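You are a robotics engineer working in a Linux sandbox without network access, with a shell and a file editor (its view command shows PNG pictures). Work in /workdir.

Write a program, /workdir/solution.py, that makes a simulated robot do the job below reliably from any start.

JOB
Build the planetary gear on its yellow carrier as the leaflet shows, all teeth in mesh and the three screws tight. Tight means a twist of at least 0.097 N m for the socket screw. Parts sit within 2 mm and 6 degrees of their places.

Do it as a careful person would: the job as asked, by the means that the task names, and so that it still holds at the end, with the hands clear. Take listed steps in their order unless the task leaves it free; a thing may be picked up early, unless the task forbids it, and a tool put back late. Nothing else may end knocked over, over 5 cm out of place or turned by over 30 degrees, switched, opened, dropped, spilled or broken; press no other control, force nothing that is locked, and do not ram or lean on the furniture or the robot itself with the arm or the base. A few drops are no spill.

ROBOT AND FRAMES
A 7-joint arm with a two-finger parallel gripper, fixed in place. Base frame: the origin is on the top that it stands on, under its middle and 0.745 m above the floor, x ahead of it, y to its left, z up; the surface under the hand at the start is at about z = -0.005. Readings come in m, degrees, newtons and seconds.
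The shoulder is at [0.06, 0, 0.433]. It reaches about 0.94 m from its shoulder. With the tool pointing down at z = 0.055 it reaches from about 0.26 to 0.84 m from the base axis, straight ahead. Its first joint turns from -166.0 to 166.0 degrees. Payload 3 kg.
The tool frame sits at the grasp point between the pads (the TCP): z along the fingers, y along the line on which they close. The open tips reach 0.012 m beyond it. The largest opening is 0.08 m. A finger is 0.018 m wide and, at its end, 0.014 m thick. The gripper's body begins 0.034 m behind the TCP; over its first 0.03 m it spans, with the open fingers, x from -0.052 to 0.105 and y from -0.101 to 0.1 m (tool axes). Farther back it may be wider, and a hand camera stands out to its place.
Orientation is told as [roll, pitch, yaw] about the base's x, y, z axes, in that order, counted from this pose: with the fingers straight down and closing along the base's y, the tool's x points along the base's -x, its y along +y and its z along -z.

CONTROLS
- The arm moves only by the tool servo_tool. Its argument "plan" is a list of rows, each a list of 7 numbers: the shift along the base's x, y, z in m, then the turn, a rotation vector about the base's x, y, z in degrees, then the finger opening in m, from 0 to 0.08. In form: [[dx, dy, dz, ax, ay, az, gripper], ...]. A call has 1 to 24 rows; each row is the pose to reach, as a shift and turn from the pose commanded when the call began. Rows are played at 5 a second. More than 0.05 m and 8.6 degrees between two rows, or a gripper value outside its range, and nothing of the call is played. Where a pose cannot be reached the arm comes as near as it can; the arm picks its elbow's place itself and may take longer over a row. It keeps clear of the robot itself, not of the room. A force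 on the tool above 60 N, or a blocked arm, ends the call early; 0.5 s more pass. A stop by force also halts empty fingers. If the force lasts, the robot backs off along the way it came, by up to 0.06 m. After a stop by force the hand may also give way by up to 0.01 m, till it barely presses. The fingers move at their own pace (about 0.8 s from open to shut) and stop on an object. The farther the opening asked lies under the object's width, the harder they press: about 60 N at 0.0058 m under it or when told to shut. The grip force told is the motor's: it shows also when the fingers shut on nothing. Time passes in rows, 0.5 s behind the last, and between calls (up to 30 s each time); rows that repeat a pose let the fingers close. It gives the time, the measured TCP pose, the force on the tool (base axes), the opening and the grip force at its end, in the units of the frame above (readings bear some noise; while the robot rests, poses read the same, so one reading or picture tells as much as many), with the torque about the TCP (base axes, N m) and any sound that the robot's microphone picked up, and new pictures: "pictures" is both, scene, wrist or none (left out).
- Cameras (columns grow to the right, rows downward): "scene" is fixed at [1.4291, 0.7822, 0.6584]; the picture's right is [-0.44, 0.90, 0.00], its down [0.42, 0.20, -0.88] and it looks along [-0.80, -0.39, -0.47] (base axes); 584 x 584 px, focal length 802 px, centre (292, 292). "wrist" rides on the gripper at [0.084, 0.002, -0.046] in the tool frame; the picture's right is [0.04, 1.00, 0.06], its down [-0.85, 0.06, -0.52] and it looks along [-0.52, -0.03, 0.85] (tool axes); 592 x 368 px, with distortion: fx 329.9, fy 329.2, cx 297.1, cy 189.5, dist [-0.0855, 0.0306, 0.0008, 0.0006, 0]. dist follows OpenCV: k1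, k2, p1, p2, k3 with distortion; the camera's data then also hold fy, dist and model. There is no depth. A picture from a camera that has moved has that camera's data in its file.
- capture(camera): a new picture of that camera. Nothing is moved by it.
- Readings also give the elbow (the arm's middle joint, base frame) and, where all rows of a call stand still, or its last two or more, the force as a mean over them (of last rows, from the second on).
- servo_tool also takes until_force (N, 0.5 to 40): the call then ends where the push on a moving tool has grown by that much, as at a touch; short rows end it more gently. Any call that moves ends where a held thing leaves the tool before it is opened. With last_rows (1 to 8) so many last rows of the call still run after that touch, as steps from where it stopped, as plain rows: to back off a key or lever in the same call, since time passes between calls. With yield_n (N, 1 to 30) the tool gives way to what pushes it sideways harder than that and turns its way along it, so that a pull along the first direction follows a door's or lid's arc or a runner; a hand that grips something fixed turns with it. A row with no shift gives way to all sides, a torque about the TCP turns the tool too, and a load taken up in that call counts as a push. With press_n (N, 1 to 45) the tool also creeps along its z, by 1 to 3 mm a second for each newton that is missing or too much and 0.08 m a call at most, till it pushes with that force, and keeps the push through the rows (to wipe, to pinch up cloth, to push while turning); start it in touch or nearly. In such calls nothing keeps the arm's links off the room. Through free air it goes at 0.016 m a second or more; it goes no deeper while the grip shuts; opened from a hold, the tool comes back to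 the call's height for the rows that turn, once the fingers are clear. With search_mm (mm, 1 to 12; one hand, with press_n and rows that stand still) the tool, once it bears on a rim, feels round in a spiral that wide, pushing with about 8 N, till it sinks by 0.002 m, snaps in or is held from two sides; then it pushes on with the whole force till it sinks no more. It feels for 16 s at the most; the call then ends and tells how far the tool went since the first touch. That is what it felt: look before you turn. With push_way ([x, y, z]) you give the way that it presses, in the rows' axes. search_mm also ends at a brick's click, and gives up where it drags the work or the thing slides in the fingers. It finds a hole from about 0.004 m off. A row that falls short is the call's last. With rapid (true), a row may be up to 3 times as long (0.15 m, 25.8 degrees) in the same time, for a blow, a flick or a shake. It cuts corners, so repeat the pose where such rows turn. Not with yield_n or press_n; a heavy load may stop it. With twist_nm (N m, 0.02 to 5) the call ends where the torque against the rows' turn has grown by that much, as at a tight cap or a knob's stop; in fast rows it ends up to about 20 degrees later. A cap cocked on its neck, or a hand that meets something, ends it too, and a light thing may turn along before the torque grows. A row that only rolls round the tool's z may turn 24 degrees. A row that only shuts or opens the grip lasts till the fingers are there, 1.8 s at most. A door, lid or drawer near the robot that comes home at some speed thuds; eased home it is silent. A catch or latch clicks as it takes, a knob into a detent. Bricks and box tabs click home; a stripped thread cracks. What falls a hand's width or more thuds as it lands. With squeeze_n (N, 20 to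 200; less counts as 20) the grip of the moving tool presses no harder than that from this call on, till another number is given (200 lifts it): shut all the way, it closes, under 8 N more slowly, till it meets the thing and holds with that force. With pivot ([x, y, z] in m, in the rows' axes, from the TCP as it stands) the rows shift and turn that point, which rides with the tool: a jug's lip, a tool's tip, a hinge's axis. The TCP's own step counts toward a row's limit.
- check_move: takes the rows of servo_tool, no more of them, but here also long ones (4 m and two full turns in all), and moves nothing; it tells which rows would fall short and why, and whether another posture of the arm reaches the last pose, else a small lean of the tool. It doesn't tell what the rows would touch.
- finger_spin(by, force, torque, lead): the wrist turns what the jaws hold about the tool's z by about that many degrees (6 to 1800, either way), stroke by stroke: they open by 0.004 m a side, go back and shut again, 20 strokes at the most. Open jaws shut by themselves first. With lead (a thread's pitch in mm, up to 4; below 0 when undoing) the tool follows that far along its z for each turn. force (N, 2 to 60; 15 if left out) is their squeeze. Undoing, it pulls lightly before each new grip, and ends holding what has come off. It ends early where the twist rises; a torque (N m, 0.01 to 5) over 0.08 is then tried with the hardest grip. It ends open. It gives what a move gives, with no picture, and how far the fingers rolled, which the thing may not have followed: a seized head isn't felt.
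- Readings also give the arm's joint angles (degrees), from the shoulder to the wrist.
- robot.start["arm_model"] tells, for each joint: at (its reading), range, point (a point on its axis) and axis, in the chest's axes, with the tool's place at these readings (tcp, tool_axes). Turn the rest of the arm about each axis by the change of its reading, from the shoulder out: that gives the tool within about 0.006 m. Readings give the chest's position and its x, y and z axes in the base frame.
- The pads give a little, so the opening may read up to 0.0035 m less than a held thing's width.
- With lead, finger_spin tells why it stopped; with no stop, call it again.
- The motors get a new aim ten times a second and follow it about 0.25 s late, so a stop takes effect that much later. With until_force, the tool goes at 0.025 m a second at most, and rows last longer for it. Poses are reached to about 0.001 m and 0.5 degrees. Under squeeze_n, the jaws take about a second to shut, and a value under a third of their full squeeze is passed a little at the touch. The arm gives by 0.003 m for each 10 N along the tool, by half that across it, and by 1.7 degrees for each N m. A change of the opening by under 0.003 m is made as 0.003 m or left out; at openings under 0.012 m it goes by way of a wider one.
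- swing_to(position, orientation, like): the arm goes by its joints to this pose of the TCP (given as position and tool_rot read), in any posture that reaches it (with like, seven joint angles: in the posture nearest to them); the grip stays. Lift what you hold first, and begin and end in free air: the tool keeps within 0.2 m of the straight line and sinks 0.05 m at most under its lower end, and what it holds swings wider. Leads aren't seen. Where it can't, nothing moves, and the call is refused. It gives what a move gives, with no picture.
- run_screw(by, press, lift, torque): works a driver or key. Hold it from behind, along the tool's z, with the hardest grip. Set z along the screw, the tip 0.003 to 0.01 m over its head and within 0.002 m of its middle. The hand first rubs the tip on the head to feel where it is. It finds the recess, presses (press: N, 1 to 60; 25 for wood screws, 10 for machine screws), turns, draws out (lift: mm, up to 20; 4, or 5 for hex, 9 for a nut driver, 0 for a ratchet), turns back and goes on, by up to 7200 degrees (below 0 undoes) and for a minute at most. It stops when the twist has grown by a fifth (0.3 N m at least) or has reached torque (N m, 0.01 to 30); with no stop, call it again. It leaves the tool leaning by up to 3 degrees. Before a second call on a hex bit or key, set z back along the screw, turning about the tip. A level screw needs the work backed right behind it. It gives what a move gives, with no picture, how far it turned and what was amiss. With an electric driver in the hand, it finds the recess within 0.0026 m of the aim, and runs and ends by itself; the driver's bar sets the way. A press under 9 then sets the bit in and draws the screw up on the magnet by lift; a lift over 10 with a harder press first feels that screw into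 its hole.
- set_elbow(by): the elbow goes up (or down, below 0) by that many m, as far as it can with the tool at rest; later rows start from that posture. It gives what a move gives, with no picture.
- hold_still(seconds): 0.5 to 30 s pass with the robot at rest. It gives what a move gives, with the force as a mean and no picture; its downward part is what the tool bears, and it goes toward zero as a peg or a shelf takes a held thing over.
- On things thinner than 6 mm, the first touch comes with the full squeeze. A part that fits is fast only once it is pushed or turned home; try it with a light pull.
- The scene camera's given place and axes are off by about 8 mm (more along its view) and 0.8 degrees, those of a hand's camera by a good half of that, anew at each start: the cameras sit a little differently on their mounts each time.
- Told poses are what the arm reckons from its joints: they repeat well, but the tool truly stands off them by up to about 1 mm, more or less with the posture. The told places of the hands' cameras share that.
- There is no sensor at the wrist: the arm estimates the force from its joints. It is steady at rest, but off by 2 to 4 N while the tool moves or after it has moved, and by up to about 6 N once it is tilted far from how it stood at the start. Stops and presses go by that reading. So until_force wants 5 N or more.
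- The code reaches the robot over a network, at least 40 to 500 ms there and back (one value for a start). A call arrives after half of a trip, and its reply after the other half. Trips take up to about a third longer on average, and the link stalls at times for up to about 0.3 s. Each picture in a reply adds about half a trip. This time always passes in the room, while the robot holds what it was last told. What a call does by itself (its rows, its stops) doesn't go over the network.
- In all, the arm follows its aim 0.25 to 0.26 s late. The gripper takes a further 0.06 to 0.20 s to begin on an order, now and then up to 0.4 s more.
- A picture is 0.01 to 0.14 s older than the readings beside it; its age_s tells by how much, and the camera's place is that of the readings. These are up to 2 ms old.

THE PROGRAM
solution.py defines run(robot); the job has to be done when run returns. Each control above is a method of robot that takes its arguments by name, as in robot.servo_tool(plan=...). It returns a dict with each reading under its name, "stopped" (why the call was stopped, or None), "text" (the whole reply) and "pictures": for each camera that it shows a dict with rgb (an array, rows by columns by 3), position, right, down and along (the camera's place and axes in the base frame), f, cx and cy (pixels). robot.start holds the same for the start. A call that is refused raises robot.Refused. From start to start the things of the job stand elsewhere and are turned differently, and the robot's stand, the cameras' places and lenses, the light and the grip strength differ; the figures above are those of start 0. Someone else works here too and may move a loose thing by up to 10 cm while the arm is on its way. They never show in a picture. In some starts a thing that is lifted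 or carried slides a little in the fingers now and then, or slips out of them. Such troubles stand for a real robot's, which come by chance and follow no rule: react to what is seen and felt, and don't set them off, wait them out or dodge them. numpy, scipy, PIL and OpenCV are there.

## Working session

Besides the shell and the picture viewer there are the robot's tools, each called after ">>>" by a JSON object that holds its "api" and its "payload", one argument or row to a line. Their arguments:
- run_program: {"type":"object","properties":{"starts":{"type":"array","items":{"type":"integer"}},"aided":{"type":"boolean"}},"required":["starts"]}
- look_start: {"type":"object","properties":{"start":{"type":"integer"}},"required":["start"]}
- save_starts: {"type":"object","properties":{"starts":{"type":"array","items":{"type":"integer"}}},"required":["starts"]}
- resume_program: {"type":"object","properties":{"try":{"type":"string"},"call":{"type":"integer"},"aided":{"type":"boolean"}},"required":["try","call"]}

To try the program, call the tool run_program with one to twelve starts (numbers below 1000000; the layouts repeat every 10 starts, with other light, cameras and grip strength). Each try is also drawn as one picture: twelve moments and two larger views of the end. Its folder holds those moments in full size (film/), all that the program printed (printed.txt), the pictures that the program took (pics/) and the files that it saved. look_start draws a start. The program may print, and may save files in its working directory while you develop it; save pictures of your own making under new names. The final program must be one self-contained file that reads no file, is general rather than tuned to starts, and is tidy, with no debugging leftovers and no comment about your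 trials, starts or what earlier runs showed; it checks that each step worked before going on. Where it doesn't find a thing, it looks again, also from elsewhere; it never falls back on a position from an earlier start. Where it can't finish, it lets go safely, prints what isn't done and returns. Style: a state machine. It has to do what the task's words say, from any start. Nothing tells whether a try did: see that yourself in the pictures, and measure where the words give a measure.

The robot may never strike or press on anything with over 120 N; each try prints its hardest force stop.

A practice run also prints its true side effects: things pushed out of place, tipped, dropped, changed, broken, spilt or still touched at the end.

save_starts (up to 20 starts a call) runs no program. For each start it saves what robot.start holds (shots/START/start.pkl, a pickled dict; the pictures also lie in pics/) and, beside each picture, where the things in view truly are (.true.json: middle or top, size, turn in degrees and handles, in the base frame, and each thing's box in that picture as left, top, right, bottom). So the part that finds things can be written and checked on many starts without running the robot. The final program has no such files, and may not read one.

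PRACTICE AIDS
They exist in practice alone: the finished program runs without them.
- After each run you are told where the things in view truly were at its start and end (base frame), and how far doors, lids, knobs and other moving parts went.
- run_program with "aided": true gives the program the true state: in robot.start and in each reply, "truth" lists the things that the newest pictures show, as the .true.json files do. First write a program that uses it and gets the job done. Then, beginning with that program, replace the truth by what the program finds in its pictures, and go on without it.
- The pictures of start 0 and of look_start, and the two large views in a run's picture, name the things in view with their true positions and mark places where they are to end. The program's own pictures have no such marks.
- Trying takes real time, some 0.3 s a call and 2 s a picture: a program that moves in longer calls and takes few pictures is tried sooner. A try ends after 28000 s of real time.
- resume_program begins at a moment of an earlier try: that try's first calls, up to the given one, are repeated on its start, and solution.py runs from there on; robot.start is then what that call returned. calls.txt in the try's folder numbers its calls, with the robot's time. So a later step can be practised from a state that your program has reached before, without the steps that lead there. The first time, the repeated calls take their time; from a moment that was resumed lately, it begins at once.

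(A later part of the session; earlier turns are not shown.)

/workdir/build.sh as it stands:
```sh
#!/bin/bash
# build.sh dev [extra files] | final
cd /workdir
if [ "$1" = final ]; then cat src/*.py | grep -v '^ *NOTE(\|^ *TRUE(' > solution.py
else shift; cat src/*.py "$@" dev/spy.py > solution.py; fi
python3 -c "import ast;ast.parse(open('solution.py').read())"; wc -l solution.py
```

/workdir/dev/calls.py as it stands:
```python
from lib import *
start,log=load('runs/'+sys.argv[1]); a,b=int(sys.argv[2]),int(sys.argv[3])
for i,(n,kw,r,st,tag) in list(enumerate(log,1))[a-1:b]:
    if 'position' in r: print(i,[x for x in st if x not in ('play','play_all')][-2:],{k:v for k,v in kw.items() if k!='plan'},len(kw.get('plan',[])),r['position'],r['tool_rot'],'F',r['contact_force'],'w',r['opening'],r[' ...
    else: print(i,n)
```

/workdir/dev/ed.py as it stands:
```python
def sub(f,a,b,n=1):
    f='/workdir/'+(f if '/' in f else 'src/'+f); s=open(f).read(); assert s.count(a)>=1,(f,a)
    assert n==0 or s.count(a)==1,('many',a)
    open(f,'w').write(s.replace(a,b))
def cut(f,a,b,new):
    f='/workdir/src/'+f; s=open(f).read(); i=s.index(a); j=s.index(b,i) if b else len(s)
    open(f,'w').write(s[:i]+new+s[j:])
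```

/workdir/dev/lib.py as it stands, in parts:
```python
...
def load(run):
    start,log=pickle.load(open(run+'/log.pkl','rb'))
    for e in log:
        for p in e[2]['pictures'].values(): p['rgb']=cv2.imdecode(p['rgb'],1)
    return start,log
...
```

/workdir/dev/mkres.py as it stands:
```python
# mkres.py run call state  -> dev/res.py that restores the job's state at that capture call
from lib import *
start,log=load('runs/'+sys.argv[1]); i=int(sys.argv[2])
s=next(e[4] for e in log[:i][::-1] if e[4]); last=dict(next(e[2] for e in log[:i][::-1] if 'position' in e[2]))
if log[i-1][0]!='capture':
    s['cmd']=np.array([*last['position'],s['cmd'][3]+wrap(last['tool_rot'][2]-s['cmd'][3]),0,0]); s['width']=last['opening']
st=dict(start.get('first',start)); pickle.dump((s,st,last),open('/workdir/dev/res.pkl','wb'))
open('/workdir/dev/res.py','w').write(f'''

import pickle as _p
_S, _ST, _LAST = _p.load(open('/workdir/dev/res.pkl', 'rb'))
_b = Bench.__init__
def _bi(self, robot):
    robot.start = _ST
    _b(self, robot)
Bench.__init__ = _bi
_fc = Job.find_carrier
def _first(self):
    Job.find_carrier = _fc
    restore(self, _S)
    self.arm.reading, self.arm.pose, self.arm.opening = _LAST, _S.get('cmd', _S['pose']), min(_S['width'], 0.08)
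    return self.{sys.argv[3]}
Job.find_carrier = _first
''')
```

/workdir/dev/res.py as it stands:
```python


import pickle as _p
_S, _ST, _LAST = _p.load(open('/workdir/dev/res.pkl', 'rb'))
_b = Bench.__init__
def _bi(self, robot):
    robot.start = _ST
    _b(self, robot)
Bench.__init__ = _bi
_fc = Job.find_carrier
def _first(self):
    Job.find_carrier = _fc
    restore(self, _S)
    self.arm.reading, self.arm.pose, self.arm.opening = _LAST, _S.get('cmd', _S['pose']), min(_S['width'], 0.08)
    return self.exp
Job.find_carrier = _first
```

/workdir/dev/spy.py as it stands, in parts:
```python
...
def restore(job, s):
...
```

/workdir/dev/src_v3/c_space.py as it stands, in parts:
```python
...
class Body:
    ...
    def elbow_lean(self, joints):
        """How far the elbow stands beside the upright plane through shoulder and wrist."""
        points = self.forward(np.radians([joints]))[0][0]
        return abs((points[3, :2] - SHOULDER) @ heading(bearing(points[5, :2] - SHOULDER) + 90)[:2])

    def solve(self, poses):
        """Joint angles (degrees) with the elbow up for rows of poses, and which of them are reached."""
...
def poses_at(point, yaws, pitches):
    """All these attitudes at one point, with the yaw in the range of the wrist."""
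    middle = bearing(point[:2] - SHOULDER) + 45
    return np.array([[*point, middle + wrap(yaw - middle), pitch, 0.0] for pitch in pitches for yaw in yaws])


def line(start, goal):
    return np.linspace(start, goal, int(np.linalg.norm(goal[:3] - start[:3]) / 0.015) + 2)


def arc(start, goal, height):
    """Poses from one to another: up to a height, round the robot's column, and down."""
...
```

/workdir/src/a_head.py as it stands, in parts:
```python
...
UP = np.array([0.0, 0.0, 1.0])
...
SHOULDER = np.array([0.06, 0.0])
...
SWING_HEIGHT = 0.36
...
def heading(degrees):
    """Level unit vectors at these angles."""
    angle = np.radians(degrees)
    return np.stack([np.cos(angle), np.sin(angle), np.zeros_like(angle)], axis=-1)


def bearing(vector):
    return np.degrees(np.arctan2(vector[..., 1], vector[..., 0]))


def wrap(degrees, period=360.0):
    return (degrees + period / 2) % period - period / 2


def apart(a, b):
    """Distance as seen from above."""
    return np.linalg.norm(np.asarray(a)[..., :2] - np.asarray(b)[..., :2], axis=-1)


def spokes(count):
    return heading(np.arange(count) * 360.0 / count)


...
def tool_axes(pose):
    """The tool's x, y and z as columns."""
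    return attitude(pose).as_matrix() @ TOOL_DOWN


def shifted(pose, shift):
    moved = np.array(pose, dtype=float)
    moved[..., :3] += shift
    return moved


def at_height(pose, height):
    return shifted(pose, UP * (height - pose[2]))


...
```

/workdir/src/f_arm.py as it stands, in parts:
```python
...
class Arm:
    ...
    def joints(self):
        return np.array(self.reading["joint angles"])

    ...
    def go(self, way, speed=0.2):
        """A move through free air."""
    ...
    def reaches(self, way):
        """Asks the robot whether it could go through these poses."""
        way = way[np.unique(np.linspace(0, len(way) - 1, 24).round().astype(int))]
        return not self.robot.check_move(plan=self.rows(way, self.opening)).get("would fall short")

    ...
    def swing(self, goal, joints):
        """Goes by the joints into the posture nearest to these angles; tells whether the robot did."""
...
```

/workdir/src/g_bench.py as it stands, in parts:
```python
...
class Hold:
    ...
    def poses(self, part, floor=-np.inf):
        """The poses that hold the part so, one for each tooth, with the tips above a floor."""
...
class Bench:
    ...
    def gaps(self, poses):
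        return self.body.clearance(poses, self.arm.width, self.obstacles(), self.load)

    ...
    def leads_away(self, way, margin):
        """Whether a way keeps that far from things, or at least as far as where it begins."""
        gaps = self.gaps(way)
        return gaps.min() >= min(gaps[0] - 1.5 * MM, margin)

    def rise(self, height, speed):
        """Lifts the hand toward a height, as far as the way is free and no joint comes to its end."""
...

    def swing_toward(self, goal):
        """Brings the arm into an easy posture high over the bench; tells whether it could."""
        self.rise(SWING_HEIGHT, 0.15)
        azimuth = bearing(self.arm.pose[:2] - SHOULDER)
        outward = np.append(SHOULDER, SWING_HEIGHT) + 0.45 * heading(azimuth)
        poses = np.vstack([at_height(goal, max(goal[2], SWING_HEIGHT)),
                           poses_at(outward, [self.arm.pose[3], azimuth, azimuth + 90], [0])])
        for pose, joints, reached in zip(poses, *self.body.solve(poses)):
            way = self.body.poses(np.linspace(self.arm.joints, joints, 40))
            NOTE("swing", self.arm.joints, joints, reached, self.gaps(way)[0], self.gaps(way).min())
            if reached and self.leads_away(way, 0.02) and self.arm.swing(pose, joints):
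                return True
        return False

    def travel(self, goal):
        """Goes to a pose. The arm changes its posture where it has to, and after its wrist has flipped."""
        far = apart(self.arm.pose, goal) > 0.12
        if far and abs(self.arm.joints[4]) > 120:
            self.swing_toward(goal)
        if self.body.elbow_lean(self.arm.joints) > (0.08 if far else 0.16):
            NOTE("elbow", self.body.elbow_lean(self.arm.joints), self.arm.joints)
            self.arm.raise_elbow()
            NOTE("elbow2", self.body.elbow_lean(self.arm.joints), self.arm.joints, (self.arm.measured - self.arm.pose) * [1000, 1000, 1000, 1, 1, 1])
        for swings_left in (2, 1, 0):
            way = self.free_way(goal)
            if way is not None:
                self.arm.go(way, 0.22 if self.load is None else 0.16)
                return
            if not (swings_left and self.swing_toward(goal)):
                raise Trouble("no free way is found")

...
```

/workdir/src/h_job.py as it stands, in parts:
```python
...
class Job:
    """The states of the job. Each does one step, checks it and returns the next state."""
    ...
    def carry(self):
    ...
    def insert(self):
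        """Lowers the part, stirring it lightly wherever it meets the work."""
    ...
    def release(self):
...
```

View /workdir/v/m.png

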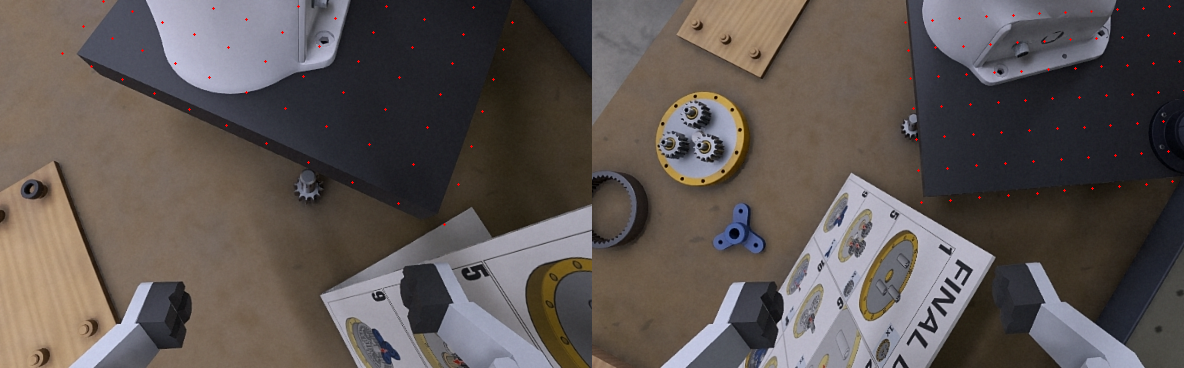

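```bash
cd /workdir && for s in "84 566 660" "85 547 640" "86 140 200"; do set -- $s; echo "## $1"; awk -v a=$2 -v b=$3 '$1>=a && $1<=b' runs/040_start$1/notes.txt | sed 's/row [0-9, ]* (row/(row/; s/(1 is at the shoulder)//; s/; short by.*//; s/{.would fall short.: //' | awk '{k=$0; sub(/^[0-9]+ /,"",k); gsub(/row [0-9]+/,"",k); if(/swing \[/){k=$1}; if(k!=p)print; p=k}' | cut -c1-170 | head -16; done
```

```text
## 84
566 ===== spacer collar 2
566 plan 3.476 Hold(pitch=-12, twist=0) [ 0.2406 -0.0214 0.0286 216. -12. 0. ]
572 measure spacer collar [ 0.2376 -0.024 0.0222] moved [-0.9928 -1.114 0.483 ] alike 1.0 support 0.94 0.0 1.0
572 replan 2.974 Hold(pitch=-12, twist=0) [ 0.2396 -0.0225 0.0291 216. -12. 0. ]
577 grasped 22.33 [ 0.0845 -0.4091 -0.0319 0.1 0. -0.1 ]
579 fitting 0.5296 [ 0.4434 0.2931 0.0518 220.5 -12. 0. ] 0.0
579 elbow 0.1484 [ 41.3 32.4 -51.3 163. -105.9 -17.1 -117.9]
580 ! look_at_carrier {'out of reach, approached as far as the arm can': 'row 1'}
580 elbow2 0.1266 [ 35.7 30.3 -45.6 160.5 -116.4 -14.4 -107.3] [-0.3022 0.0168 0.2692 -0.1 -0.07 0.07 ]
581 ! travel '(row 12: joint 5, 6 at its end 
596 ! swing_toward '(row 11: joint 5, 6 at its end 
603 swing [ 77.5 27.6 -85.2 159.3 -143.3 -33. -78.7] [ 39.25 12.91 -0.0505 110.4 -0.2573 68.69 -181.2] True 0.03 0.03
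603 TROUBLE no free way is found
604 ! back_away '(row 4: joint 5, 6 at its end 
605 ! swing_toward '(row 3: joint 5, 6 at its end 
610 swing [ 77.5 27.6 -85.2 159.3 -143.3 -33. -78.7] [ 39.41 -8.471 -0.953 146.9 -8.019 21.99 -164.6] True 0.03 0.03
## 85
547 ===== spacer collar 1
547 plan 2.898 Hold(pitch=-12, twist=0) [ 0.2025 -0.1585 0.0269 102. -12. 0. ]
553 measure spacer collar [ 0.2001 -0.1561 0.0183] moved [-1.862 -0.0494 -1.739] alike 0.94 support 0.96 0.0 1.0
553 replan 2.66 Hold(pitch=-12, twist=0) [ 0.2007 -0.1586 0.0251 102. -12. 0. ]
558 grasped 22.27 [ 0.5388 0.2873 0.2508 -0.1 0.1 -0.1 ]
560 fitting 0.5954 [ 0.5473 -0.0598 0.0506 118.3 -12. 0. ] 0.0
560 elbow 0.1208 [ -28. 34.3 -38.2 153.8 -113. -25.4 -52.8]
561 ! look_at_carrier {'out of reach, approached as far as the arm can': 'row 1'}
561 elbow2 0.0966 [ -34.7 32.4 -31.7 152. -120.8 -22.3 -45.4] [-0.2428 -0.0593 0.2271 0.11 -0.03 0.14 ]
562 ! travel '(row 11: joint 5, 6 at its end 
577 ! swing_toward '(row 9: joint 5, 6 at its end 
585 swing [ -11.2 22. -53. 152.3 -140.5 -32.7 -23.2] [ -17.77 8.434 2.001 117.3 9.345 63.03 -139] True 0.03 0.03
585 TROUBLE no free way is found
588 ! swing_toward '(row 3: joint 5, 6 at its end 
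594 swing [ -13.2 18.7 -49.7 151.4 -147.2 -32.7 -15.4] [ 14.5 8.07 -5.096 121 -36.81 73.71 -47.74] True 0.03 0.03
595 ! travel '(row 16: joint 5, 6 at its end 
## 86
140 stock ring gear [0.7215 0.1568 0.0164] 0.94
140 stock keeper plate [0.5627 0.3093 0.0146] 0.98
140 stock planet gear [ 0.319 -0.2182 0.0217] 0.97
140 stock planet gear [ 0.2702 -0.1632 0.0217] 0.84
140 stock planet gear [ 0.2352 -0.1082 0.0217] 0.81
140 stock thrust button [0.2852 0.0606 0.0015] 0.97
140 stock spacer collar [ 0.1902 -0.1557 0.0195] 0.97
140 stock spacer collar [ 0.2315 -0.2019 0.0195] 0.92
140 stock spacer collar [ 0.2715 -0.2494 0.0195] 0.87
140 stock socket screw [0.799 0.3243 0.0238] 0.94
140 stock socket screw [0.7515 0.3656 0.0238] 0.92
140 stock socket screw [0.7752 0.3456 0.0238] 0.91
140 stock needle bearing [ 0.2702 -0.0569 0.0217] 0.96
140 stock needle bearing [ 0.3327 -0.1419 0.0217] 0.92
140 stock needle bearing [ 0.3777 -0.1732 0.0217] 0.89
140 stock thrust washer [ 0.3277 -0.0357 0.0157] 0.99
```

```bash
cd /workdir && cat > dev/exp3.py <<'EOF'

def _flip(self):
    b, arm, robot = self.bench, self.arm, self.robot
    b.rise(0.36, 0.15)
    flipped = np.array([35.7, 30.3, -45.6, 160.5, -116.4, -14.4, -107.3])
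    pose = self.body.poses(flipped[None])[0]; pose[3] = 216; pose[2] += 0.03
    b.travel(np.array([0.4, 0.05, 0.34, 200, -5, 0]))
    print('swing in', arm.swing(pose, flipped), arm.joints, arm.measured)
    b.rise(0.36, 0.15)
    print('risen', arm.joints, arm.measured)
    goal = np.array([0.4434, 0.2931, 0.36, 220.5, -12, 0]); joints = self.body.solve(goal[None])[0][0]
    for _ in range(8):
        try:
            robot.swing_to(position=goal[:3].tolist(), orientation=[0, -12, wrap(220.5)], like=joints.tolist())
            print('swung'); break
        except robot.Refused as why:
            print(arm.joints, round(arm.pose[2], 3), str(why)[:300])
        arm.go([shifted(arm.pose, -UP * 0.005)], 0.1)
Job.find_carrier = _flip
EOF
./build.sh dev dev/exp3.py
```

```text
1850 solution.py
```

>>> {"api": "run_program", "payload": {
  "starts": [84],
  "aided": true
}}

```text
start 84: the program ran to its end; ended at 19 s after 17 calls; force stops 0; side effects: none; picture: runs/041_start84/film.png
truly, at the start (base frame, m): thrust washer middle [0.434, 0.046, 0.015], turned -127.0 degrees; thrust washer middle [0.392, 0.08, 0.015], turned 46.0 degrees; thrust washer middle [0.351, 0.114, 0.015], turned 81.0 degrees; needle bearing middle [0.401, 0.018, 0.014], turned 70.0 degrees; needle bearing middle [0.364, 0.021, 0.014], turned 128.0 degrees; needle bearing middle [0.311, 0.086, 0.014], turned -155.0 degrees; planet gear middle [0.363, -0.037, 0.014], turned -116.0 degrees; planet gear middle [0.325, 0.003, 0.014], turned 134.0 degrees; planet gear middle [0.275, 0.022, 0.014], turned 133.0 degrees; spacer collar middle [0.321, -0.093, 0.017], turned -57.0 degrees; spacer collar middle [0.279, -0.059, 0.017], turned 51.0 degrees; spacer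 collar middle [0.237, -0.024, 0.017], turned 51.0 degrees; thrust button middle [0.297, 0.264, -0.001], turned 58.0 degrees; sun gear middle [0.374, 0.208, 0.025], turned 26.0 degrees; ring gear middle [0.715, 0.387, 0.007], turned 54.0 degrees; keeper plate middle [0.599, 0.468, 0.006], turned 68.0 degrees
truly, at the end (base frame, m): thrust washer middle [0.434, 0.046, 0.015], turned -127.0 degrees; thrust washer middle [0.392, 0.08, 0.015], turned 46.0 degrees; thrust washer middle [0.351, 0.114, 0.015], turned 81.0 degrees; needle bearing middle [0.401, 0.018, 0.014], turned 70.0 degrees; needle bearing middle [0.364, 0.021, 0.014], turned 128.0 degrees; needle bearing middle [0.311, 0.086, 0.014], turned -155.0 degrees; planet gear middle [0.363, -0.037, 0.014], turned -116.0 degrees; planet gear middle [0.325, 0.003, 0.014], turned 134.0 degrees; planet gear middle [0.275, 0.022, 0.014], turned 133.0 degrees; spacer collar middle [0.321, -0.093, 0.017], turned -57.0 degrees; spacer collar middle [0.279, -0.059, 0.017], turned 51.0 degrees; spacer collar middle [0.237, -0.024, 0.017], turned 51.0 degrees; thrust button middle [0.297, 0.264, -0.001], turned 58.0 degrees; sun gear middle [0.374, 0.208, 0.025], turned 26.0 degrees; ring gear middle [0.715, 0.387, 0.007], turned 54.0 degrees; keeper plate middle [0.599, 0.468, 0.006], turned 68.0 degrees
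swing in True [  50.7   30.5  -59.5  160.5 -123.6  -21.7  -98.8] [  0.2507  -0.0137   0.1377 216.     -12.      -0.1   ]
risen [  77.5   27.2  -85.   159.4 -143.7  -32.8  -78.3] [  0.2502  -0.0135   0.2099 216.     -12.      -0.1   ]
swung
Not done, because None: 1 x thrust button not fitted; 3 x thrust washer not fitted; 3 x needle bearing not fitted; 3 x planet gear not fitted; 1 x sun gear not fitted; 1 x ring gear not fitted; 3 x spacer collar not fitted; 1 x keeper plate not fitted; 3 x socket screw not tight
```

```bash
cd /workdir && python3 - <<'EOF'
import sys; sys.path.insert(0,'dev')
from ed import *
sub('dev/exp3.py',"    print('risen'","""    while arm.reaches(line(arm.pose, shifted(arm.pose, UP * 0.008))): arm.go([shifted(arm.pose, UP * 0.008)], 0.1)
    print('risen'""")
EOF
./build.sh dev dev/exp3.py
```

```text
1851 solution.py
```

>>> {"api": "resume_program", "payload": {
  "try": "041_start84",
  "call": 1
}}

```text
start 84: the program ran to its end; ended at 0 s after 0 calls; force stops 0; side effects: none; picture: runs/042_start84/film.png
truly, at the start (base frame, m): thrust washer middle [0.434, 0.046, 0.015], turned -127.0 degrees; thrust washer middle [0.392, 0.08, 0.015], turned 46.0 degrees; thrust washer middle [0.351, 0.114, 0.015], turned 81.0 degrees; needle bearing middle [0.401, 0.018, 0.014], turned 70.0 degrees; needle bearing middle [0.364, 0.021, 0.014], turned 128.0 degrees; needle bearing middle [0.311, 0.086, 0.014], turned -155.0 degrees; planet gear middle [0.363, -0.037, 0.014], turned -116.0 degrees; planet gear middle [0.325, 0.003, 0.014], turned 134.0 degrees; planet gear middle [0.275, 0.022, 0.014], turned 133.0 degrees; spacer collar middle [0.321, -0.093, 0.017], turned -57.0 degrees; spacer collar middle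 [0.279, -0.059, 0.017], turned 51.0 degrees; spacer collar middle [0.237, -0.024, 0.017], turned 51.0 degrees; thrust button middle [0.297, 0.264, -0.001], turned 58.0 degrees; sun gear middle [0.374, 0.208, 0.025], turned 26.0 degrees; ring gear middle [0.715, 0.387, 0.007], turned 54.0 degrees; keeper plate middle [0.599, 0.468, 0.006], turned 68.0 degrees
truly, at the end (base frame, m): thrust washer middle [0.434, 0.046, 0.015], turned -127.0 degrees; thrust washer middle [0.392, 0.08, 0.015], turned 46.0 degrees; thrust washer middle [0.351, 0.114, 0.015], turned 81.0 degrees; needle bearing middle [0.401, 0.018, 0.014], turned 70.0 degrees; needle bearing middle [0.364, 0.021, 0.014], turned 128.0 degrees; needle bearing middle [0.311, 0.086, 0.014], turned -155.0 degrees; planet gear middle [0.363, -0.037, 0.014], turned -116.0 degrees; planet gear middle [0.325, 0.003, 0.014], turned 134.0 degrees; planet gear middle [0.275, 0.022, 0.014], turned 133.0 degrees; spacer collar middle [0.321, -0.093, 0.017], turned -57.0 degrees; spacer collar middle [0.279, -0.059, 0.017], turned 51.0 degrees; spacer collar middle [0.237, -0.024, 0.017], turned 51.0 degrees; thrust button middle [0.297, 0.264, -0.001], turned 58.0 degrees; sun gear middle [0.374, 0.208, 0.025], turned 26.0 degrees; ring gear middle [0.715, 0.387, 0.007], turned 54.0 degrees; keeper plate middle [0.599, 0.468, 0.006], turned 68.0 degrees
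CRASH
```

```bash
cd /workdir && tail -c 300 runs/042_start84/notes.txt
```

```text
.py", line 1242, in __init__ self.bench = Bench(robot) ~~~~~^^^^^^^ File "solution.py", line 1021, in __init__ self.body = Body(robot.start) ~~~~^^^^^^^^^^^^^ File "solution.py", line 321, in __init__ camera = View(start["pictures"]["wrist"]) ~~~~~~~~~~~~~~~~~^^^^^^^^^ KeyError: 'wrist' 
0 cpu 0 93
```

>>> {"api": "run_program", "payload": {
  "starts": [84],
  "aided": true
}}

```text
start 84: the program ran to its end; ended at 25 s after 25 calls; force stops 0; side effects: none; picture: runs/043_start84/film.png
truly, at the start (base frame, m): thrust washer middle [0.434, 0.046, 0.015], turned -127.0 degrees; thrust washer middle [0.392, 0.08, 0.015], turned 46.0 degrees; thrust washer middle [0.351, 0.114, 0.015], turned 81.0 degrees; needle bearing middle [0.401, 0.018, 0.014], turned 70.0 degrees; needle bearing middle [0.364, 0.021, 0.014], turned 128.0 degrees; needle bearing middle [0.311, 0.086, 0.014], turned -155.0 degrees; planet gear middle [0.363, -0.037, 0.014], turned -116.0 degrees; planet gear middle [0.325, 0.003, 0.014], turned 134.0 degrees; planet gear middle [0.275, 0.022, 0.014], turned 133.0 degrees; spacer collar middle [0.321, -0.093, 0.017], turned -57.0 degrees; spacer collar middle [0.279, -0.059, 0.017], turned 51.0 degrees; spacer collar middle [0.237, -0.024, 0.017], turned 51.0 degrees; thrust button middle [0.297, 0.264, -0.001], turned 58.0 degrees; sun gear middle [0.374, 0.208, 0.025], turned 26.0 degrees; ring gear middle [0.715, 0.387, 0.007], turned 54.0 degrees; keeper plate middle [0.599, 0.468, 0.006], turned 68.0 degrees
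truly, at the end (base frame, m): thrust washer middle [0.434, 0.046, 0.015], turned -127.0 degrees; thrust washer middle [0.392, 0.08, 0.015], turned 46.0 degrees; thrust washer middle [0.351, 0.114, 0.015], turned 81.0 degrees; needle bearing middle [0.401, 0.018, 0.014], turned 70.0 degrees; needle bearing middle [0.364, 0.021, 0.014], turned 128.0 degrees; needle bearing middle [0.311, 0.086, 0.014], turned -155.0 degrees; planet gear middle [0.363, -0.037, 0.014], turned -116.0 degrees; planet gear middle [0.325, 0.003, 0.014], turned 134.0 degrees; planet gear middle [0.275, 0.022, 0.014], turned 133.0 degrees; spacer collar middle [0.321, -0.093, 0.017], turned -57.0 degrees; spacer collar middle [0.279, -0.059, 0.017], turned 51.0 degrees; spacer collar middle [0.237, -0.024, 0.017], turned 51.0 degrees; thrust button middle [0.297, 0.264, -0.001], turned 58.0 degrees; sun gear middle [0.374, 0.208, 0.025], turned 26.0 degrees; ring gear middle [0.715, 0.387, 0.007], turned 54.0 degrees; keeper plate middle [0.599, 0.468, 0.006], turned 68.0 degrees
swing in True [  50.7   30.5  -59.5  160.5 -123.6  -21.7  -98.8] [  0.2507  -0.0137   0.1377 216.     -12.      -0.1   ]
risen [  86.5   16.3  -89.5  157.4 -163.7  -32.5  -54.7] [  0.25    -0.0139   0.233  215.9    -11.6      0.2   ]
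swung
Not done, because None: 1 x thrust button not fitted; 3 x thrust washer not fitted; 3 x needle bearing not fitted; 3 x planet gear not fitted; 1 x sun gear not fitted; 1 x ring gear not fitted; 3 x spacer collar not fitted; 1 x keeper plate not fitted; 3 x socket screw not tight
```

```bash
cd /workdir && python3 dev/calls.py 040_start84 602 603 | cut -c1-150 && python3 dev/mkres.py 040_start84 603 exp && cat > dev/exp.py <<'EOF'

def _exp(self):
    b, arm, robot = self.bench, self.arm, self.robot
    arm.pose = np.array([0, 0, 0, 216, 0, 0.]); arm.pose = arm.measured; arm.opening = 0
    print('at', arm.joints, arm.measured)
    goal = np.array([0.4434, 0.2931, 0.36, 220.5, -12, 0]); joints = self.body.solve(goal[None])[0][0]
    for _ in range(5):
        try:
            robot.swing_to(position=goal[:3].tolist(), orientation=[0, -12, wrap(220.5)], like=joints.tolist())
            print('swung'); break
        except robot.Refused as why:
            print(arm.joints, round(arm.pose[2], 3), str(why)[:400])
        arm.go([shifted(arm.pose, -UP * 0.012)], 0.1)
    self.undone = lambda: []
Job.exp = _exp
EOF
./build.sh dev dev/res.py dev/exp.py
```

```text
602 check_move
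603 ['rise', 'go'] {} 6 [0.2516, -0.014, 0.2104] [0.1, -12.1, -144.0] F [-1.9, 0.3, -0.8] w 0.0209 35.0 
1862 solution.py
```

>>> {"api": "resume_program", "payload": {
  "try": "040_start84",
  "call": 603
}}

```text
start 84: the program ran to its end; ended at 933 s after 10 calls; force stops 0; side effects: us gear collar3 is still touched; picture: runs/044_start84/film.png
truly, at the start (base frame, m): thrust washer middle [0.434, 0.046, 0.015], turned -127.0 degrees; thrust washer middle [0.392, 0.08, 0.015], turned 46.0 degrees; thrust washer middle [0.351, 0.114, 0.015], turned 81.0 degrees; needle bearing middle [0.401, 0.018, 0.014], turned 70.0 degrees; needle bearing middle [0.364, 0.021, 0.014], turned 128.0 degrees; needle bearing middle [0.311, 0.086, 0.014], turned -155.0 degrees; planet gear middle [0.363, -0.037, 0.014], turned -116.0 degrees; planet gear middle [0.325, 0.003, 0.014], turned 134.0 degrees; planet gear middle [0.275, 0.022, 0.014], turned 133.0 degrees; spacer collar middle [0.321, -0.093, 0.017], turned -57.0 degrees; spacer collar middle [0.279, -0.059, 0.017], turned 51.0 degrees; spacer collar middle [0.237, -0.024, 0.017], turned 51.0 degrees; thrust button middle [0.297, 0.264, -0.001], turned 58.0 degrees; sun gear middle [0.374, 0.208, 0.025], turned 26.0 degrees; ring gear middle [0.715, 0.387, 0.007], turned 54.0 degrees; keeper plate middle [0.599, 0.468, 0.006], turned 68.0 degrees
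truly, at the end (base frame, m): planet gear middle [0.489, 0.318, 0.028], turned -144.0 degrees; planet gear middle [0.443, 0.346, 0.028], turned 145.0 degrees; planet gear middle [0.442, 0.292, 0.028], turned 142.0 degrees; spacer collar middle [0.49, 0.318, 0.041], turned -16.0 degrees; spacer collar middle [0.443, 0.347, 0.041], turned 13.0 degrees; spacer collar middle [0.249, -0.016, 0.138], turned 51.0 degrees; sun gear middle [0.459, 0.319, 0.047], turned 27.0 degrees; ring gear middle [0.457, 0.319, 0.026], turned 80.0 degrees; keeper plate middle [0.599, 0.468, 0.006], turned 68.0 degrees; socket screw middle [0.689, 0.551, 0.014], turned 42.0 degrees; socket screw middle [0.662, 0.568, 0.014], turned -137.0 degrees; socket screw middle [0.634, 0.585, 0.014], turned -171.0 degrees; gear parts board middle [0.336, 0.011, 0.006], turned 51.0 degrees; planet carrier middle [0.458, 0.319, 0.022], turned 28.0 degrees
at [  77.5   27.6  -85.2  159.3 -143.3  -33.   -78.7] [  0.2516  -0.014    0.2104 216.     -12.1      0.1   ]
[  77.5   27.6  -85.2  159.3 -143.3  -33.   -78.7] 0.21 it found no way there; nothing moved
[  72.8   27.6  -80.4  159.4 -141.3  -30.9  -80.5] 0.198 it found no way there; nothing moved
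[  68.1   27.8  -75.6  159.4 -139.   -28.8  -82.7] 0.186 it found no way there; nothing moved
[  63.4   28.1  -71.   159.5 -136.5  -26.8  -85.1] 0.174 it found no way there; nothing moved
[  58.6   28.4  -66.3  159.5 -133.8  -24.8  -87.8] 0.162 it found no way there; nothing moved
```

```bash
cd /workdir && cat > dev/exp.py <<'EOF'

def _exp(self):
    b, arm, robot = self.bench, self.arm, self.robot
    arm.pose = np.array([0, 0, 0, 216, 0, 0.]); arm.pose = arm.measured; arm.opening = 0
    goal = np.array([0.4434, 0.2931, 0.36, 220.5, -12, 0]); joints = self.body.solve(goal[None])[0][0]
    first = arm.joints
    def stages(a, z, n):
        js = np.linspace(a, z, n + 1)[1:]
        for j, p in zip(js, self.body.poses(js)):
            ok = arm.swing(p, j); print(n, ok, arm.joints, arm.measured, arm.width)
            if not ok: return False
        return True
    stages(first, joints, 2) or stages(arm.joints, joints, 4)
    stages(arm.joints, first + [0, 0, 0, 0, 0, 2, 0], 3)
    way = self.body.poses(np.linspace(arm.joints, joints, 40)); way[:, 3] = np.unwrap(np.append(arm.pose[3], way[:, 3]), period=360)[1:]
    print('rows', arm.reaches(way)); arm.go(way, 0.16); print(arm.joints, arm.measured, arm.width)
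    self.undone = lambda: []
Job.exp = _exp
EOF
./build.sh dev dev/res.py dev/exp.py
```

```text
1865 solution.py
```

>>> {"api": "resume_program", "payload": {
  "try": "040_start84",
  "call": 603
}}

```text
start 84: the program ran to its end; ended at 935 s after 8 calls; force stops 0; side effects: us gear collar3 is still touched; picture: runs/045_start84/film.png
truly, at the start (base frame, m): thrust washer middle [0.434, 0.046, 0.015], turned -127.0 degrees; thrust washer middle [0.392, 0.08, 0.015], turned 46.0 degrees; thrust washer middle [0.351, 0.114, 0.015], turned 81.0 degrees; needle bearing middle [0.401, 0.018, 0.014], turned 70.0 degrees; needle bearing middle [0.364, 0.021, 0.014], turned 128.0 degrees; needle bearing middle [0.311, 0.086, 0.014], turned -155.0 degrees; planet gear middle [0.363, -0.037, 0.014], turned -116.0 degrees; planet gear middle [0.325, 0.003, 0.014], turned 134.0 degrees; planet gear middle [0.275, 0.022, 0.014], turned 133.0 degrees; spacer collar middle [0.321, -0.093, 0.017], turned -57.0 degrees; spacer collar middle [0.279, -0.059, 0.017], turned 51.0 degrees; spacer collar middle [0.237, -0.024, 0.017], turned 51.0 degrees; thrust button middle [0.297, 0.264, -0.001], turned 58.0 degrees; sun gear middle [0.374, 0.208, 0.025], turned 26.0 degrees; ring gear middle [0.715, 0.387, 0.007], turned 54.0 degrees; keeper plate middle [0.599, 0.468, 0.006], turned 68.0 degrees
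truly, at the end (base frame, m): planet gear middle [0.489, 0.318, 0.028], turned -144.0 degrees; planet gear middle [0.443, 0.346, 0.028], turned 145.0 degrees; planet gear middle [0.442, 0.292, 0.028], turned 142.0 degrees; spacer collar middle [0.49, 0.318, 0.041], turned -16.0 degrees; spacer collar middle [0.443, 0.347, 0.041], turned 13.0 degrees; spacer collar middle [0.55, 0.141, 0.24], turned 55.0 degrees; sun gear middle [0.459, 0.319, 0.047], turned 27.0 degrees; ring gear middle [0.457, 0.319, 0.026], turned 80.0 degrees; keeper plate middle [0.599, 0.468, 0.006], turned 68.0 degrees; socket screw middle [0.689, 0.551, 0.014], turned 42.0 degrees; socket screw middle [0.662, 0.568, 0.014], turned -137.0 degrees; socket screw middle [0.634, 0.585, 0.014], turned -171.0 degrees; planet carrier middle [0.458, 0.319, 0.022], turned 28.0 degrees; gear parts board middle [0.336, 0.011, 0.006], turned 51.0 degrees
2 False [  77.5   27.6  -85.2  159.3 -143.3  -33.   -78.7] [  0.2516  -0.014    0.2104 216.     -12.1      0.1   ] 0.0209
4 True [  68.8   22.5  -64.8  149.8 -111.3  -10.4  -99.7] [   0.4237    0.0661    0.18   -137.5       7.2      17.6   ] 0.0209
4 False [  68.8   22.5  -64.8  149.8 -111.3  -10.4  -99.7] [   0.4237    0.0661    0.18   -137.5       7.2      17.6   ] 0.0209
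3 True [  71.4   24.1  -71.2  152.6 -123.2  -17.4  -91.5] [   0.3707    0.0365    0.1804 -139.        2.1      12.    ] 0.0209
3 True [  74.6   25.4  -78.1  155.9 -134.   -23.8  -84.2] [   0.314     0.0074    0.1895 -141.3      -4.2       6.9   ] 0.0209
3 True [  77.9   27.6  -85.6  159.4 -143.2  -31.   -79. ] [   0.2561   -0.0192    0.2074 -143.8     -11.6       2.    ] 0.0209
rows False
CRASH
```

```bash
cd /workdir && cat > dev/fl3.py <<'EOF'
from lib import *
import glob
def NOTE(*a): pass
cases=[]
for d in sorted(glob.glob('runs/038_*')+glob.glob('runs/031_*')+glob.glob('runs/040_*')):
    start,log=pickle.load(open(d+'/log.pkl','rb'))
    for i,(n,kw,r,st,tag) in enumerate(log,1):
        if 'joint angles' in r and 'grasp' in st and i<len(log) and 'carry' in log[i][3]:
            j=r['joint angles']
            if j[5]<0 and abs(j[4])>60:
                k=next(k for k in range(i,len(log)) if log[k][0]=='capture' or 'recover' in log[k][3])
                jj=next(e[2]['joint angles'] for e in log[:k][::-1] if 'joint angles' in e[2])
                s=next(e[4] for e in log[:i][::-1] if e[4])
                cases.append((d,i,start,s,r)); print(d[5:],i,j[4:],r['position'],r['tool_rot'],'->',jj[4:6],[e[0][:5] for e in log[i:k] if e[0]!='check_move'],'recover' in log[k][3])
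pickle.dump(cases,open('dev/flips.pkl','wb'))
EOF
python3 dev/fl3.py
```

```text
031_start54 510 [-64.7, -11.6, -69.4] [0.3214, -0.0938, 0.106] [0.1, -0.1, 102.0] -> [-40.2, 26.6] ['servo'] False
031_start56 394 [68.9, -4.2, -22.9] [0.336, -0.1434, 0.0975] [-0.1, 0.2, -59.8] -> [34.3, 20.8] ['servo'] False
031_start58 595 [61.9, -9.5, -45.5] [0.2929, -0.1777, 0.101] [0.1, 0.0, -41.9] -> [37.9, 13.5] ['servo'] False
038_start70 622 [-116.7, -24.0, -16.4] [0.2366, 0.1932, 0.1397] [0.1, -6.1, 167.2] -> [-154.4, -33.1] ['set_e', 'servo'] True
038_start71 371 [70.0, -1.2, 24.3] [0.0026, -0.2904, 0.1165] [0.0, 0.1, -179.9] -> [31.6, 20.9] ['servo'] False
038_start72 628 [-67.1, -3.7, -88.0] [0.3671, 0.0468, 0.1012] [0.0, -0.2, 149.9] -> [-34.4, 21.2] ['servo'] False
038_start74 301 [-111.7, -1.1, -6.7] [0.31, 0.0855, 0.0997] [0.2, 0.1, 120.0] -> [-36.3, 23.6] ['servo'] False
038_start74 336 [-63.5, -0.3, -76.4] [0.3638, -0.0372, 0.1159] [-0.1, -0.4, 117.9] -> [-30.9, 21.2] ['servo'] False
038_start74 517 [-101.9, -5.8, -35.2] [0.3217, -0.0935, 0.1065] [-0.1, 0.0, 102.0] -> [-43.4, 27.1] ['servo'] False
038_start78 513 [61.4, -5.7, -1.0] [0.3297, -0.1195, 0.1108] [-0.1, -0.1, -70.9] -> [37.2, 13.7] ['servo'] False
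040_start82 570 [-69.4, -4.1, -85.5] [0.3659, 0.0477, 0.1013] [0.0, 0.1, 150.0] -> [-35.6, 22.4] ['servo'] False
040_start84 579 [-105.9, -17.1, -117.9] [0.251, -0.0137, 0.1074] [0.1, -12.1, -144.0] -> [-143.3, -33.0] ['set_e', 'servo'] True
040_start85 560 [-113.0, -25.4, -52.8] [0.2036, -0.1725, 0.1035] [0.2, -11.9, 102.3] -> [-140.5, -32.7] ['set_e', 'servo'] True
040_start86 154 [-117.5, -27.3, -55.7] [0.3029, 0.0618, 0.0865] [0.0, -12.2, -179.9] -> [-137.8, -32.9] ['set_e', 'servo'] True
040_start89 617 [83.1, -3.0, -57.2] [0.3383, 0.1128, 0.1] [-0.2, 0.1, 12.0] -> [35.0, 24.5] ['servo'] False
```

```bash
cd /workdir && cat > dev/fl4.py <<'EOF'
from lib import *
def NOTE(*a): pass
for d,i,start,s,r in pickle.load(open('dev/flips.pkl','rb')):
    if r['joint angles'][5]>-15: continue
    class R: Refused=Exception
    R.start=start; j=Job(R()); restore(j,s); j.arm.reading=r; j.arm.pose=s['pose']; j.arm.pose=pose=j.arm.measured; b=j.bench
    az=bearing(pose[:2]-SHOULDER)
    for out,up in ((0.0,0.05),(0.05,0.05),(0.1,0.05)):
        poses=poses_at(pose[:3]+out*heading(az)+UP*up,[pose[3],pose[3]-30,az+90],[0])
        o=[]
        for p,js,ok in zip(poses,*b.body.solve(poses)):
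            way=b.body.poses(np.linspace(j.arm.joints,js,40)); up_=tool_axes(pose)[2]
            tilt=np.degrees(np.arccos((tool_axes(way)@up_)[:,2])).max()
            o.append(f'{ok*1} j{js[4:].round()} t{tilt:.0f} g{b.gaps(way).min()*1000:.0f} z{(way[:,2].min()-pose[2])*1000:.0f}')
        print(d[5:],out,' | '.join(o))
EOF
python3 dev/fl4.py
```

```text
038_start70 0.0 0 j[   0.   13. -120.] t19 g30 z-0 | 0 j[  0.  13. -90.] t17 g30 z-0 | 0 j[  0.  13. -90.] t17 g30 z-0
038_start70 0.05 1 j[   0.   12. -120.] t14 g30 z-0 | 1 j[  0.  12. -90.] t13 g30 z-0 | 1 j[  0.  12. -90.] t13 g30 z-0
038_start70 0.1 1 j[   0.   15. -120.] t16 g30 z-1 | 1 j[  0.  15. -90.] t15 g30 z-1 | 1 j[  0.  15. -90.] t15 g30 z-1
040_start84 0.0 0 j[ -37.   89. -207.] t29 g8 z0 | 0 j[   0.   80. -190.] t37 g30 z0 | 0 j[ -0.  80. -90.] t36 g-6 z0
040_start84 0.05 0 j[ -31.    2. -200.] t19 g30 z-0 | 0 j[   1.    2. -190.] t23 g30 z-2 | 0 j[ -0.   2. -90.] t18 g30 z-2
040_start84 0.1 0 j[ -15.    3. -207.] t13 g30 z-7 | 0 j[   0.    3. -190.] t13 g30 z-5 | 0 j[ -0.   3. -90.] t14 g30 z-5
040_start85 0.0 0 j[   1.    3. -153.] t26 g30 z-0 | 0 j[   1.    3. -123.] t24 g30 z-0 | 0 j[  1.   3. -90.] t21 g30 z-0
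040_start85 0.05 0 j[   1.    1. -153.] t18 g30 z-1 | 0 j[   1.    1. -123.] t17 g30 z-1 | 0 j[  1.   1. -91.] t15 g30 z-1
040_start85 0.1 1 j[   0.    5. -153.] t17 g30 z-3 | 1 j[   0.    5. -123.] t16 g30 z-3 | 1 j[  0.   5. -90.] t15 g30 z-3
040_start86 0.0 0 j[  -0.   -6. -166.] t21 g30 z-0 | 0 j[  -0.   -6. -136.] t20 g30 z-0 | 0 j[ -0.  -6. -90.] t16 g30 z-0
040_start86 0.05 1 j[   0.   -1. -166.] t18 g30 z-2 | 1 j[   0.   -1. -136.] t16 g30 z-2 | 1 j[  0.  -1. -90.] t14 g30 z-2
040_start86 0.1 1 j[   0.    4. -166.] t19 g30 z-4 | 1 j[   0.    4. -136.] t18 g30 z-4 | 1 j[  0.   4. -90.] t17 g30 z-4
```

```bash
cd /workdir && grep -c "easy_poses" src/g_bench.py; python3 - <<'EOF'
import sys; sys.path.insert(0,'dev')
from ed import *
cut('g_bench.py','    def swing_toward(','        if self.body.elbow_lean(','''    def easy_poses(self, out, height):
        """Upright poses that far out from the shoulder, the way that the arm points."""
        azimuth = bearing(self.arm.pose[:2] - SHOULDER)
        spot = np.append(SHOULDER, height) + out * heading(azimuth)
        return poses_at(spot, [self.arm.pose[3], azimuth + 90, azimuth], [0])

    def swing_to_any(self, poses):
        """Goes by the joints to the first of these poses that it can; tells whether there was one."""
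        for pose, joints, reached in zip(poses, *self.body.solve(poses)):
            way = self.body.poses(np.linspace(self.arm.joints, joints, 40))
            NOTE("swing", self.arm.joints, joints, reached, self.gaps(way)[0], self.gaps(way).min())
            if reached and self.leads_away(way, 0.02) and self.arm.swing(pose, joints):
                return True
        return False

    def swing_toward(self, goal):
        """Brings the arm into an easy posture high over the bench; tells whether it could."""
        self.rise(SWING_HEIGHT, 0.15)
        over = at_height(goal, max(goal[2], SWING_HEIGHT))
        return self.swing_to_any(np.vstack([over, self.easy_poses(0.45, SWING_HEIGHT)]))

    def travel(self, goal):
        """Goes to a pose. The arm changes its posture where it has to, and after its wrist has flipped.

        The wrist comes round low down if it can, because a load has to tilt least there.
        """
        far = apart(self.arm.pose, goal) > 0.12
        if far and abs(self.arm.joints[4]) > 90 and self.arm.joints[5] < -10:
            self.swing_to_any(self.easy_poses(0.36, self.arm.pose[2] + 0.06))
        if far and abs(self.arm.joints[4]) > 120:
            self.swing_toward(goal)
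''')
EOF
cat > dev/exp.py <<'EOF'

def _exp(self):
    b, arm, robot = self.bench, self.arm, self.robot
    arm.pose = np.array([0, 0, 0, 216, 0, 0.]); arm.pose = arm.measured; arm.opening = 0
    arm.go([at_height(arm.pose, 0.107)], 0.1); print(arm.joints)
    part = self.part; axes = tool_axes(self.pick)
    part.top = np.array([0.2376, -0.024, 0.0222]); self.pick = np.array([0.2396, -0.0225, 0.0291, 216, -12, 0])
    rim = part.top + spokes(12) * part.kind.radius * part.unit - self.pick[:3]
    b.load = np.vstack([rim, rim - UP * (part.kind.height + part.kind.grip[1]) * part.unit]) @ axes
    b.loose.remove(part)
    self.carry(); print(arm.joints, arm.width); self.insert(); self.release()
    self.undone = lambda: []
Job.exp = _exp
EOF
./build.sh dev dev/res.py dev/exp.py
```

```text
0
1872 solution.py
```

>>> {"api": "resume_program", "payload": {
  "try": "040_start84",
  "call": 603
}}

```text
start 84: the program ran to its end; ended at 938 s after 40 calls; force stops 0; side effects: us gear collar3 is still touched; picture: runs/046_start84/film.png
truly, at the start (base frame, m): thrust washer middle [0.434, 0.046, 0.015], turned -127.0 degrees; thrust washer middle [0.392, 0.08, 0.015], turned 46.0 degrees; thrust washer middle [0.351, 0.114, 0.015], turned 81.0 degrees; needle bearing middle [0.401, 0.018, 0.014], turned 70.0 degrees; needle bearing middle [0.364, 0.021, 0.014], turned 128.0 degrees; needle bearing middle [0.311, 0.086, 0.014], turned -155.0 degrees; planet gear middle [0.363, -0.037, 0.014], turned -116.0 degrees; planet gear middle [0.325, 0.003, 0.014], turned 134.0 degrees; planet gear middle [0.275, 0.022, 0.014], turned 133.0 degrees; spacer collar middle [0.321, -0.093, 0.017], turned -57.0 degrees; spacer collar middle [0.279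, -0.059, 0.017], turned 51.0 degrees; spacer collar middle [0.237, -0.024, 0.017], turned 51.0 degrees; thrust button middle [0.297, 0.264, -0.001], turned 58.0 degrees; sun gear middle [0.374, 0.208, 0.025], turned 26.0 degrees; ring gear middle [0.715, 0.387, 0.007], turned 54.0 degrees; keeper plate middle [0.599, 0.468, 0.006], turned 68.0 degrees
truly, at the end (base frame, m): planet gear middle [0.489, 0.318, 0.028], turned -144.0 degrees; planet gear middle [0.443, 0.346, 0.028], turned 145.0 degrees; planet gear middle [0.442, 0.292, 0.028], turned 142.0 degrees; spacer collar middle [0.49, 0.318, 0.041], turned -16.0 degrees; spacer collar middle [0.443, 0.347, 0.041], turned 13.0 degrees; spacer collar middle [0.249, -0.016, 0.198], turned 51.0 degrees; sun gear middle [0.459, 0.319, 0.047], turned 27.0 degrees; ring gear middle [0.457, 0.319, 0.026], turned 80.0 degrees; keeper plate middle [0.599, 0.468, 0.006], turned 68.0 degrees; socket screw middle [0.689, 0.551, 0.014], turned 42.0 degrees; socket screw middle [0.662, 0.568, 0.014], turned -137.0 degrees; socket screw middle [0.634, 0.585, 0.014], turned -171.0 degrees; gear parts board middle [0.336, 0.011, 0.006], turned 51.0 degrees; planet carrier middle [0.458, 0.319, 0.022], turned 28.0 degrees
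[  33.5   29.8  -43.1  159.2 -121.1  -13.6 -102. ]
CRASH
```

```bash
cd /workdir && cut -c1-200 $(ls -d runs/* | tail -1)/notes.txt | head -20
```

```text
1 fitting 0.5297 [ 0.4434 0.2931 0.0518 220.5 -12. 0. ] 0.0
1 swing [ 33.5 29.8 -43.1 159.2 -121.1 -13.6 -102. ] [ -22.86 7.514 15.83 162.2 -11.12 10.77 -207.3] False 0.03 0.03
1 swing [ 33.5 29.8 -43.1 159.2 -121.1 -13.6 -102. ] [ -4.176 7.085 -0.0076 162.4 -0.0168 10.47 -89.93] True 0.03 0.03
1 swing [ 33.5 29.8 -43.1 159.2 -121.1 -13.6 -102. ] [ -4.158 7.089 -0.024 162.4 -0.0995 10.52 0.1482] True 0.03 0.03
2 ! swing_toward {'would fall short': 'row 11, 12, 13, 14, 15, 16, 17, 18, 19, 20 (row 11: joint 5, 6 at its end (1 is at the shoulder); short by 0.016 m and 0.0 degrees; another posture of the arm re
3 ! swing_toward {'would fall short': 'row 10, 11, 12, 13, 14, 15, 16, 17, 18 (row 10: joint 5, 6 at its end (1 is at the shoulder); short by 0.005 m and 0.0 degrees; another posture of the arm reache
4 ! swing_toward {'would fall short': 'row 10, 11, 12, 13, 14, 15, 16 (row 10: joint 5, 6 at its end (1 is at the shoulder); short by 0.007 m and 0.0 degrees; another posture of the arm reaches the la
5 ! swing_toward {'would fall short': 'row 11, 12, 13, 14, 15 (row 11: joint 5, 6 at its end (1 is at the shoulder); short by 0.015 m and 0.0 degrees; no clear posture reaches the last pose from here;
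6 ! swing_toward {'would fall short': 'row 11, 12, 13 (row 11: joint 5, 6 at its end (1 is at the shoulder); short by 0.017 m and 0.0 degrees; no clear posture reaches the last pose from here; it does
7 ! swing_toward {'would fall short': 'row 10, 11 (row 10: joint 5, 6 at its end (1 is at the shoulder); short by 0.007 m and 0.0 degrees; no clear posture reaches the last pose from here; it does wit
9 swing [ 77.3 27.6 -84.9 159.3 -143.3 -32.8 -78.7] [ 39.25 12.91 -0.0505 110.4 -0.2573 68.69 -181.2] True 0.03 0.03
9 swing [ 77.3 27.6 -84.9 159.3 -143.3 -32.8 -78.7] [ 6.117 -11.39 -10.25 142.6 -2.687 48.64 -207.3] False 0.03 0.03
9 swing [ 77.3 27.6 -84.9 159.3 -143.3 -32.8 -78.7] [ -4.187 -11.24 -0.0032 142.7 -0.0064 48.56 -89.94] True 0.03 0.03
9 swing [ 77.3 27.6 -84.9 159.3 -143.3 -32.8 -78.7] [ -4.171 -11.21 -0.0052 142.6 -0.0297 48.6 0.0851] True 0.03 0.03
9 elbow 0.148 [ 77.3 27.6 -84.9 159.3 -143.3 -32.8 -78.7]
10 ! look_at_carrier {'out of reach, approached as far as the arm can': 'row 1'}
10 elbow2 0.0985 [ 71.7 18.6 -75.4 157.1 -158.8 -29.2 -59.8] [-0.12 -0.249 -0.25 0.051 0.079 0.03 ]
11 ! travel {'would fall short': 'row 8, 9, 10, 11, 12, 13, 14, 15, 16, 17, 18, 19, 20, 21, 22, 23, 24 (row 8: joint 5, 6 at its end (1 is at the shoulder); short by 0.015 m and 1.0 degrees; another p
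12 ! travel {'would fall short': 'row 8, 9, 10, 11, 12, 13, 14, 15, 16, 17, 18, 19, 20, 21, 22, 23, 24 (row 8: joint 5, 6 at its end (1 is at the shoulder); short by 0.015 m and 1.0 degrees; another p
13 ! travel {'would fall short': 'row 8, 9, 10, 11, 12, 13, 14, 15, 16, 17, 18, 19, 20, 21, 22, 23, 24 (row 8: joint 5, 6 at its end (1 is at the shoulder); short by 0.03 m and 1.0 degrees; another po
```

```bash
cd /workdir && cat > dev/exp.py <<'EOF'

def _exp(self):
    b, arm, robot = self.bench, self.arm, self.robot
    arm.pose = np.array([0, 0, 0, 216, 0, 0.]); arm.pose = arm.measured; arm.opening = 0
    arm.go([at_height(arm.pose, 0.107)], 0.1); print(arm.joints)
    goal = np.array([0.4434, 0.2931, 0.17, 220.5, -12, 0]); az = bearing(arm.pose[:2] - SHOULDER)
    for out in (0, 0.05, 0.1):
        row = ''
        for pitch in (-12, 0, 12, 24):
            for roll in (-24, -12, 0, 12, 24):
                via = np.array([*(arm.pose[:3] + out * heading(az) + UP * 0.01), arm.pose[3], pitch, roll])
                row += str(int(arm.reaches(np.vstack([np.linspace(arm.pose, via, 6), arc(via, goal, 0.12)]))))
            row += ' '
        print(out, row)
    for yaw in (216, 186):
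      for out, z in ((0.28, 0.11), (0.33, 0.11), (0.36, 0.16)):
        for pitch in (-12, 0):
            p = np.array([*(SHOULDER + out * heading(az)[:2]), z, yaw, pitch, 0]); j, ok = self.body.solve(p[None])
            if ok[0]:
                done = arm.swing(p, j[0]); print(yaw, out, pitch, j[0, 4:].round(), done)
                if done: print(arm.joints); self.undone = lambda: []; return
    self.undone = lambda: []
Job.exp = _exp
EOF
./build.sh dev dev/res.py dev/exp.py
```

```text
1882 solution.py
```

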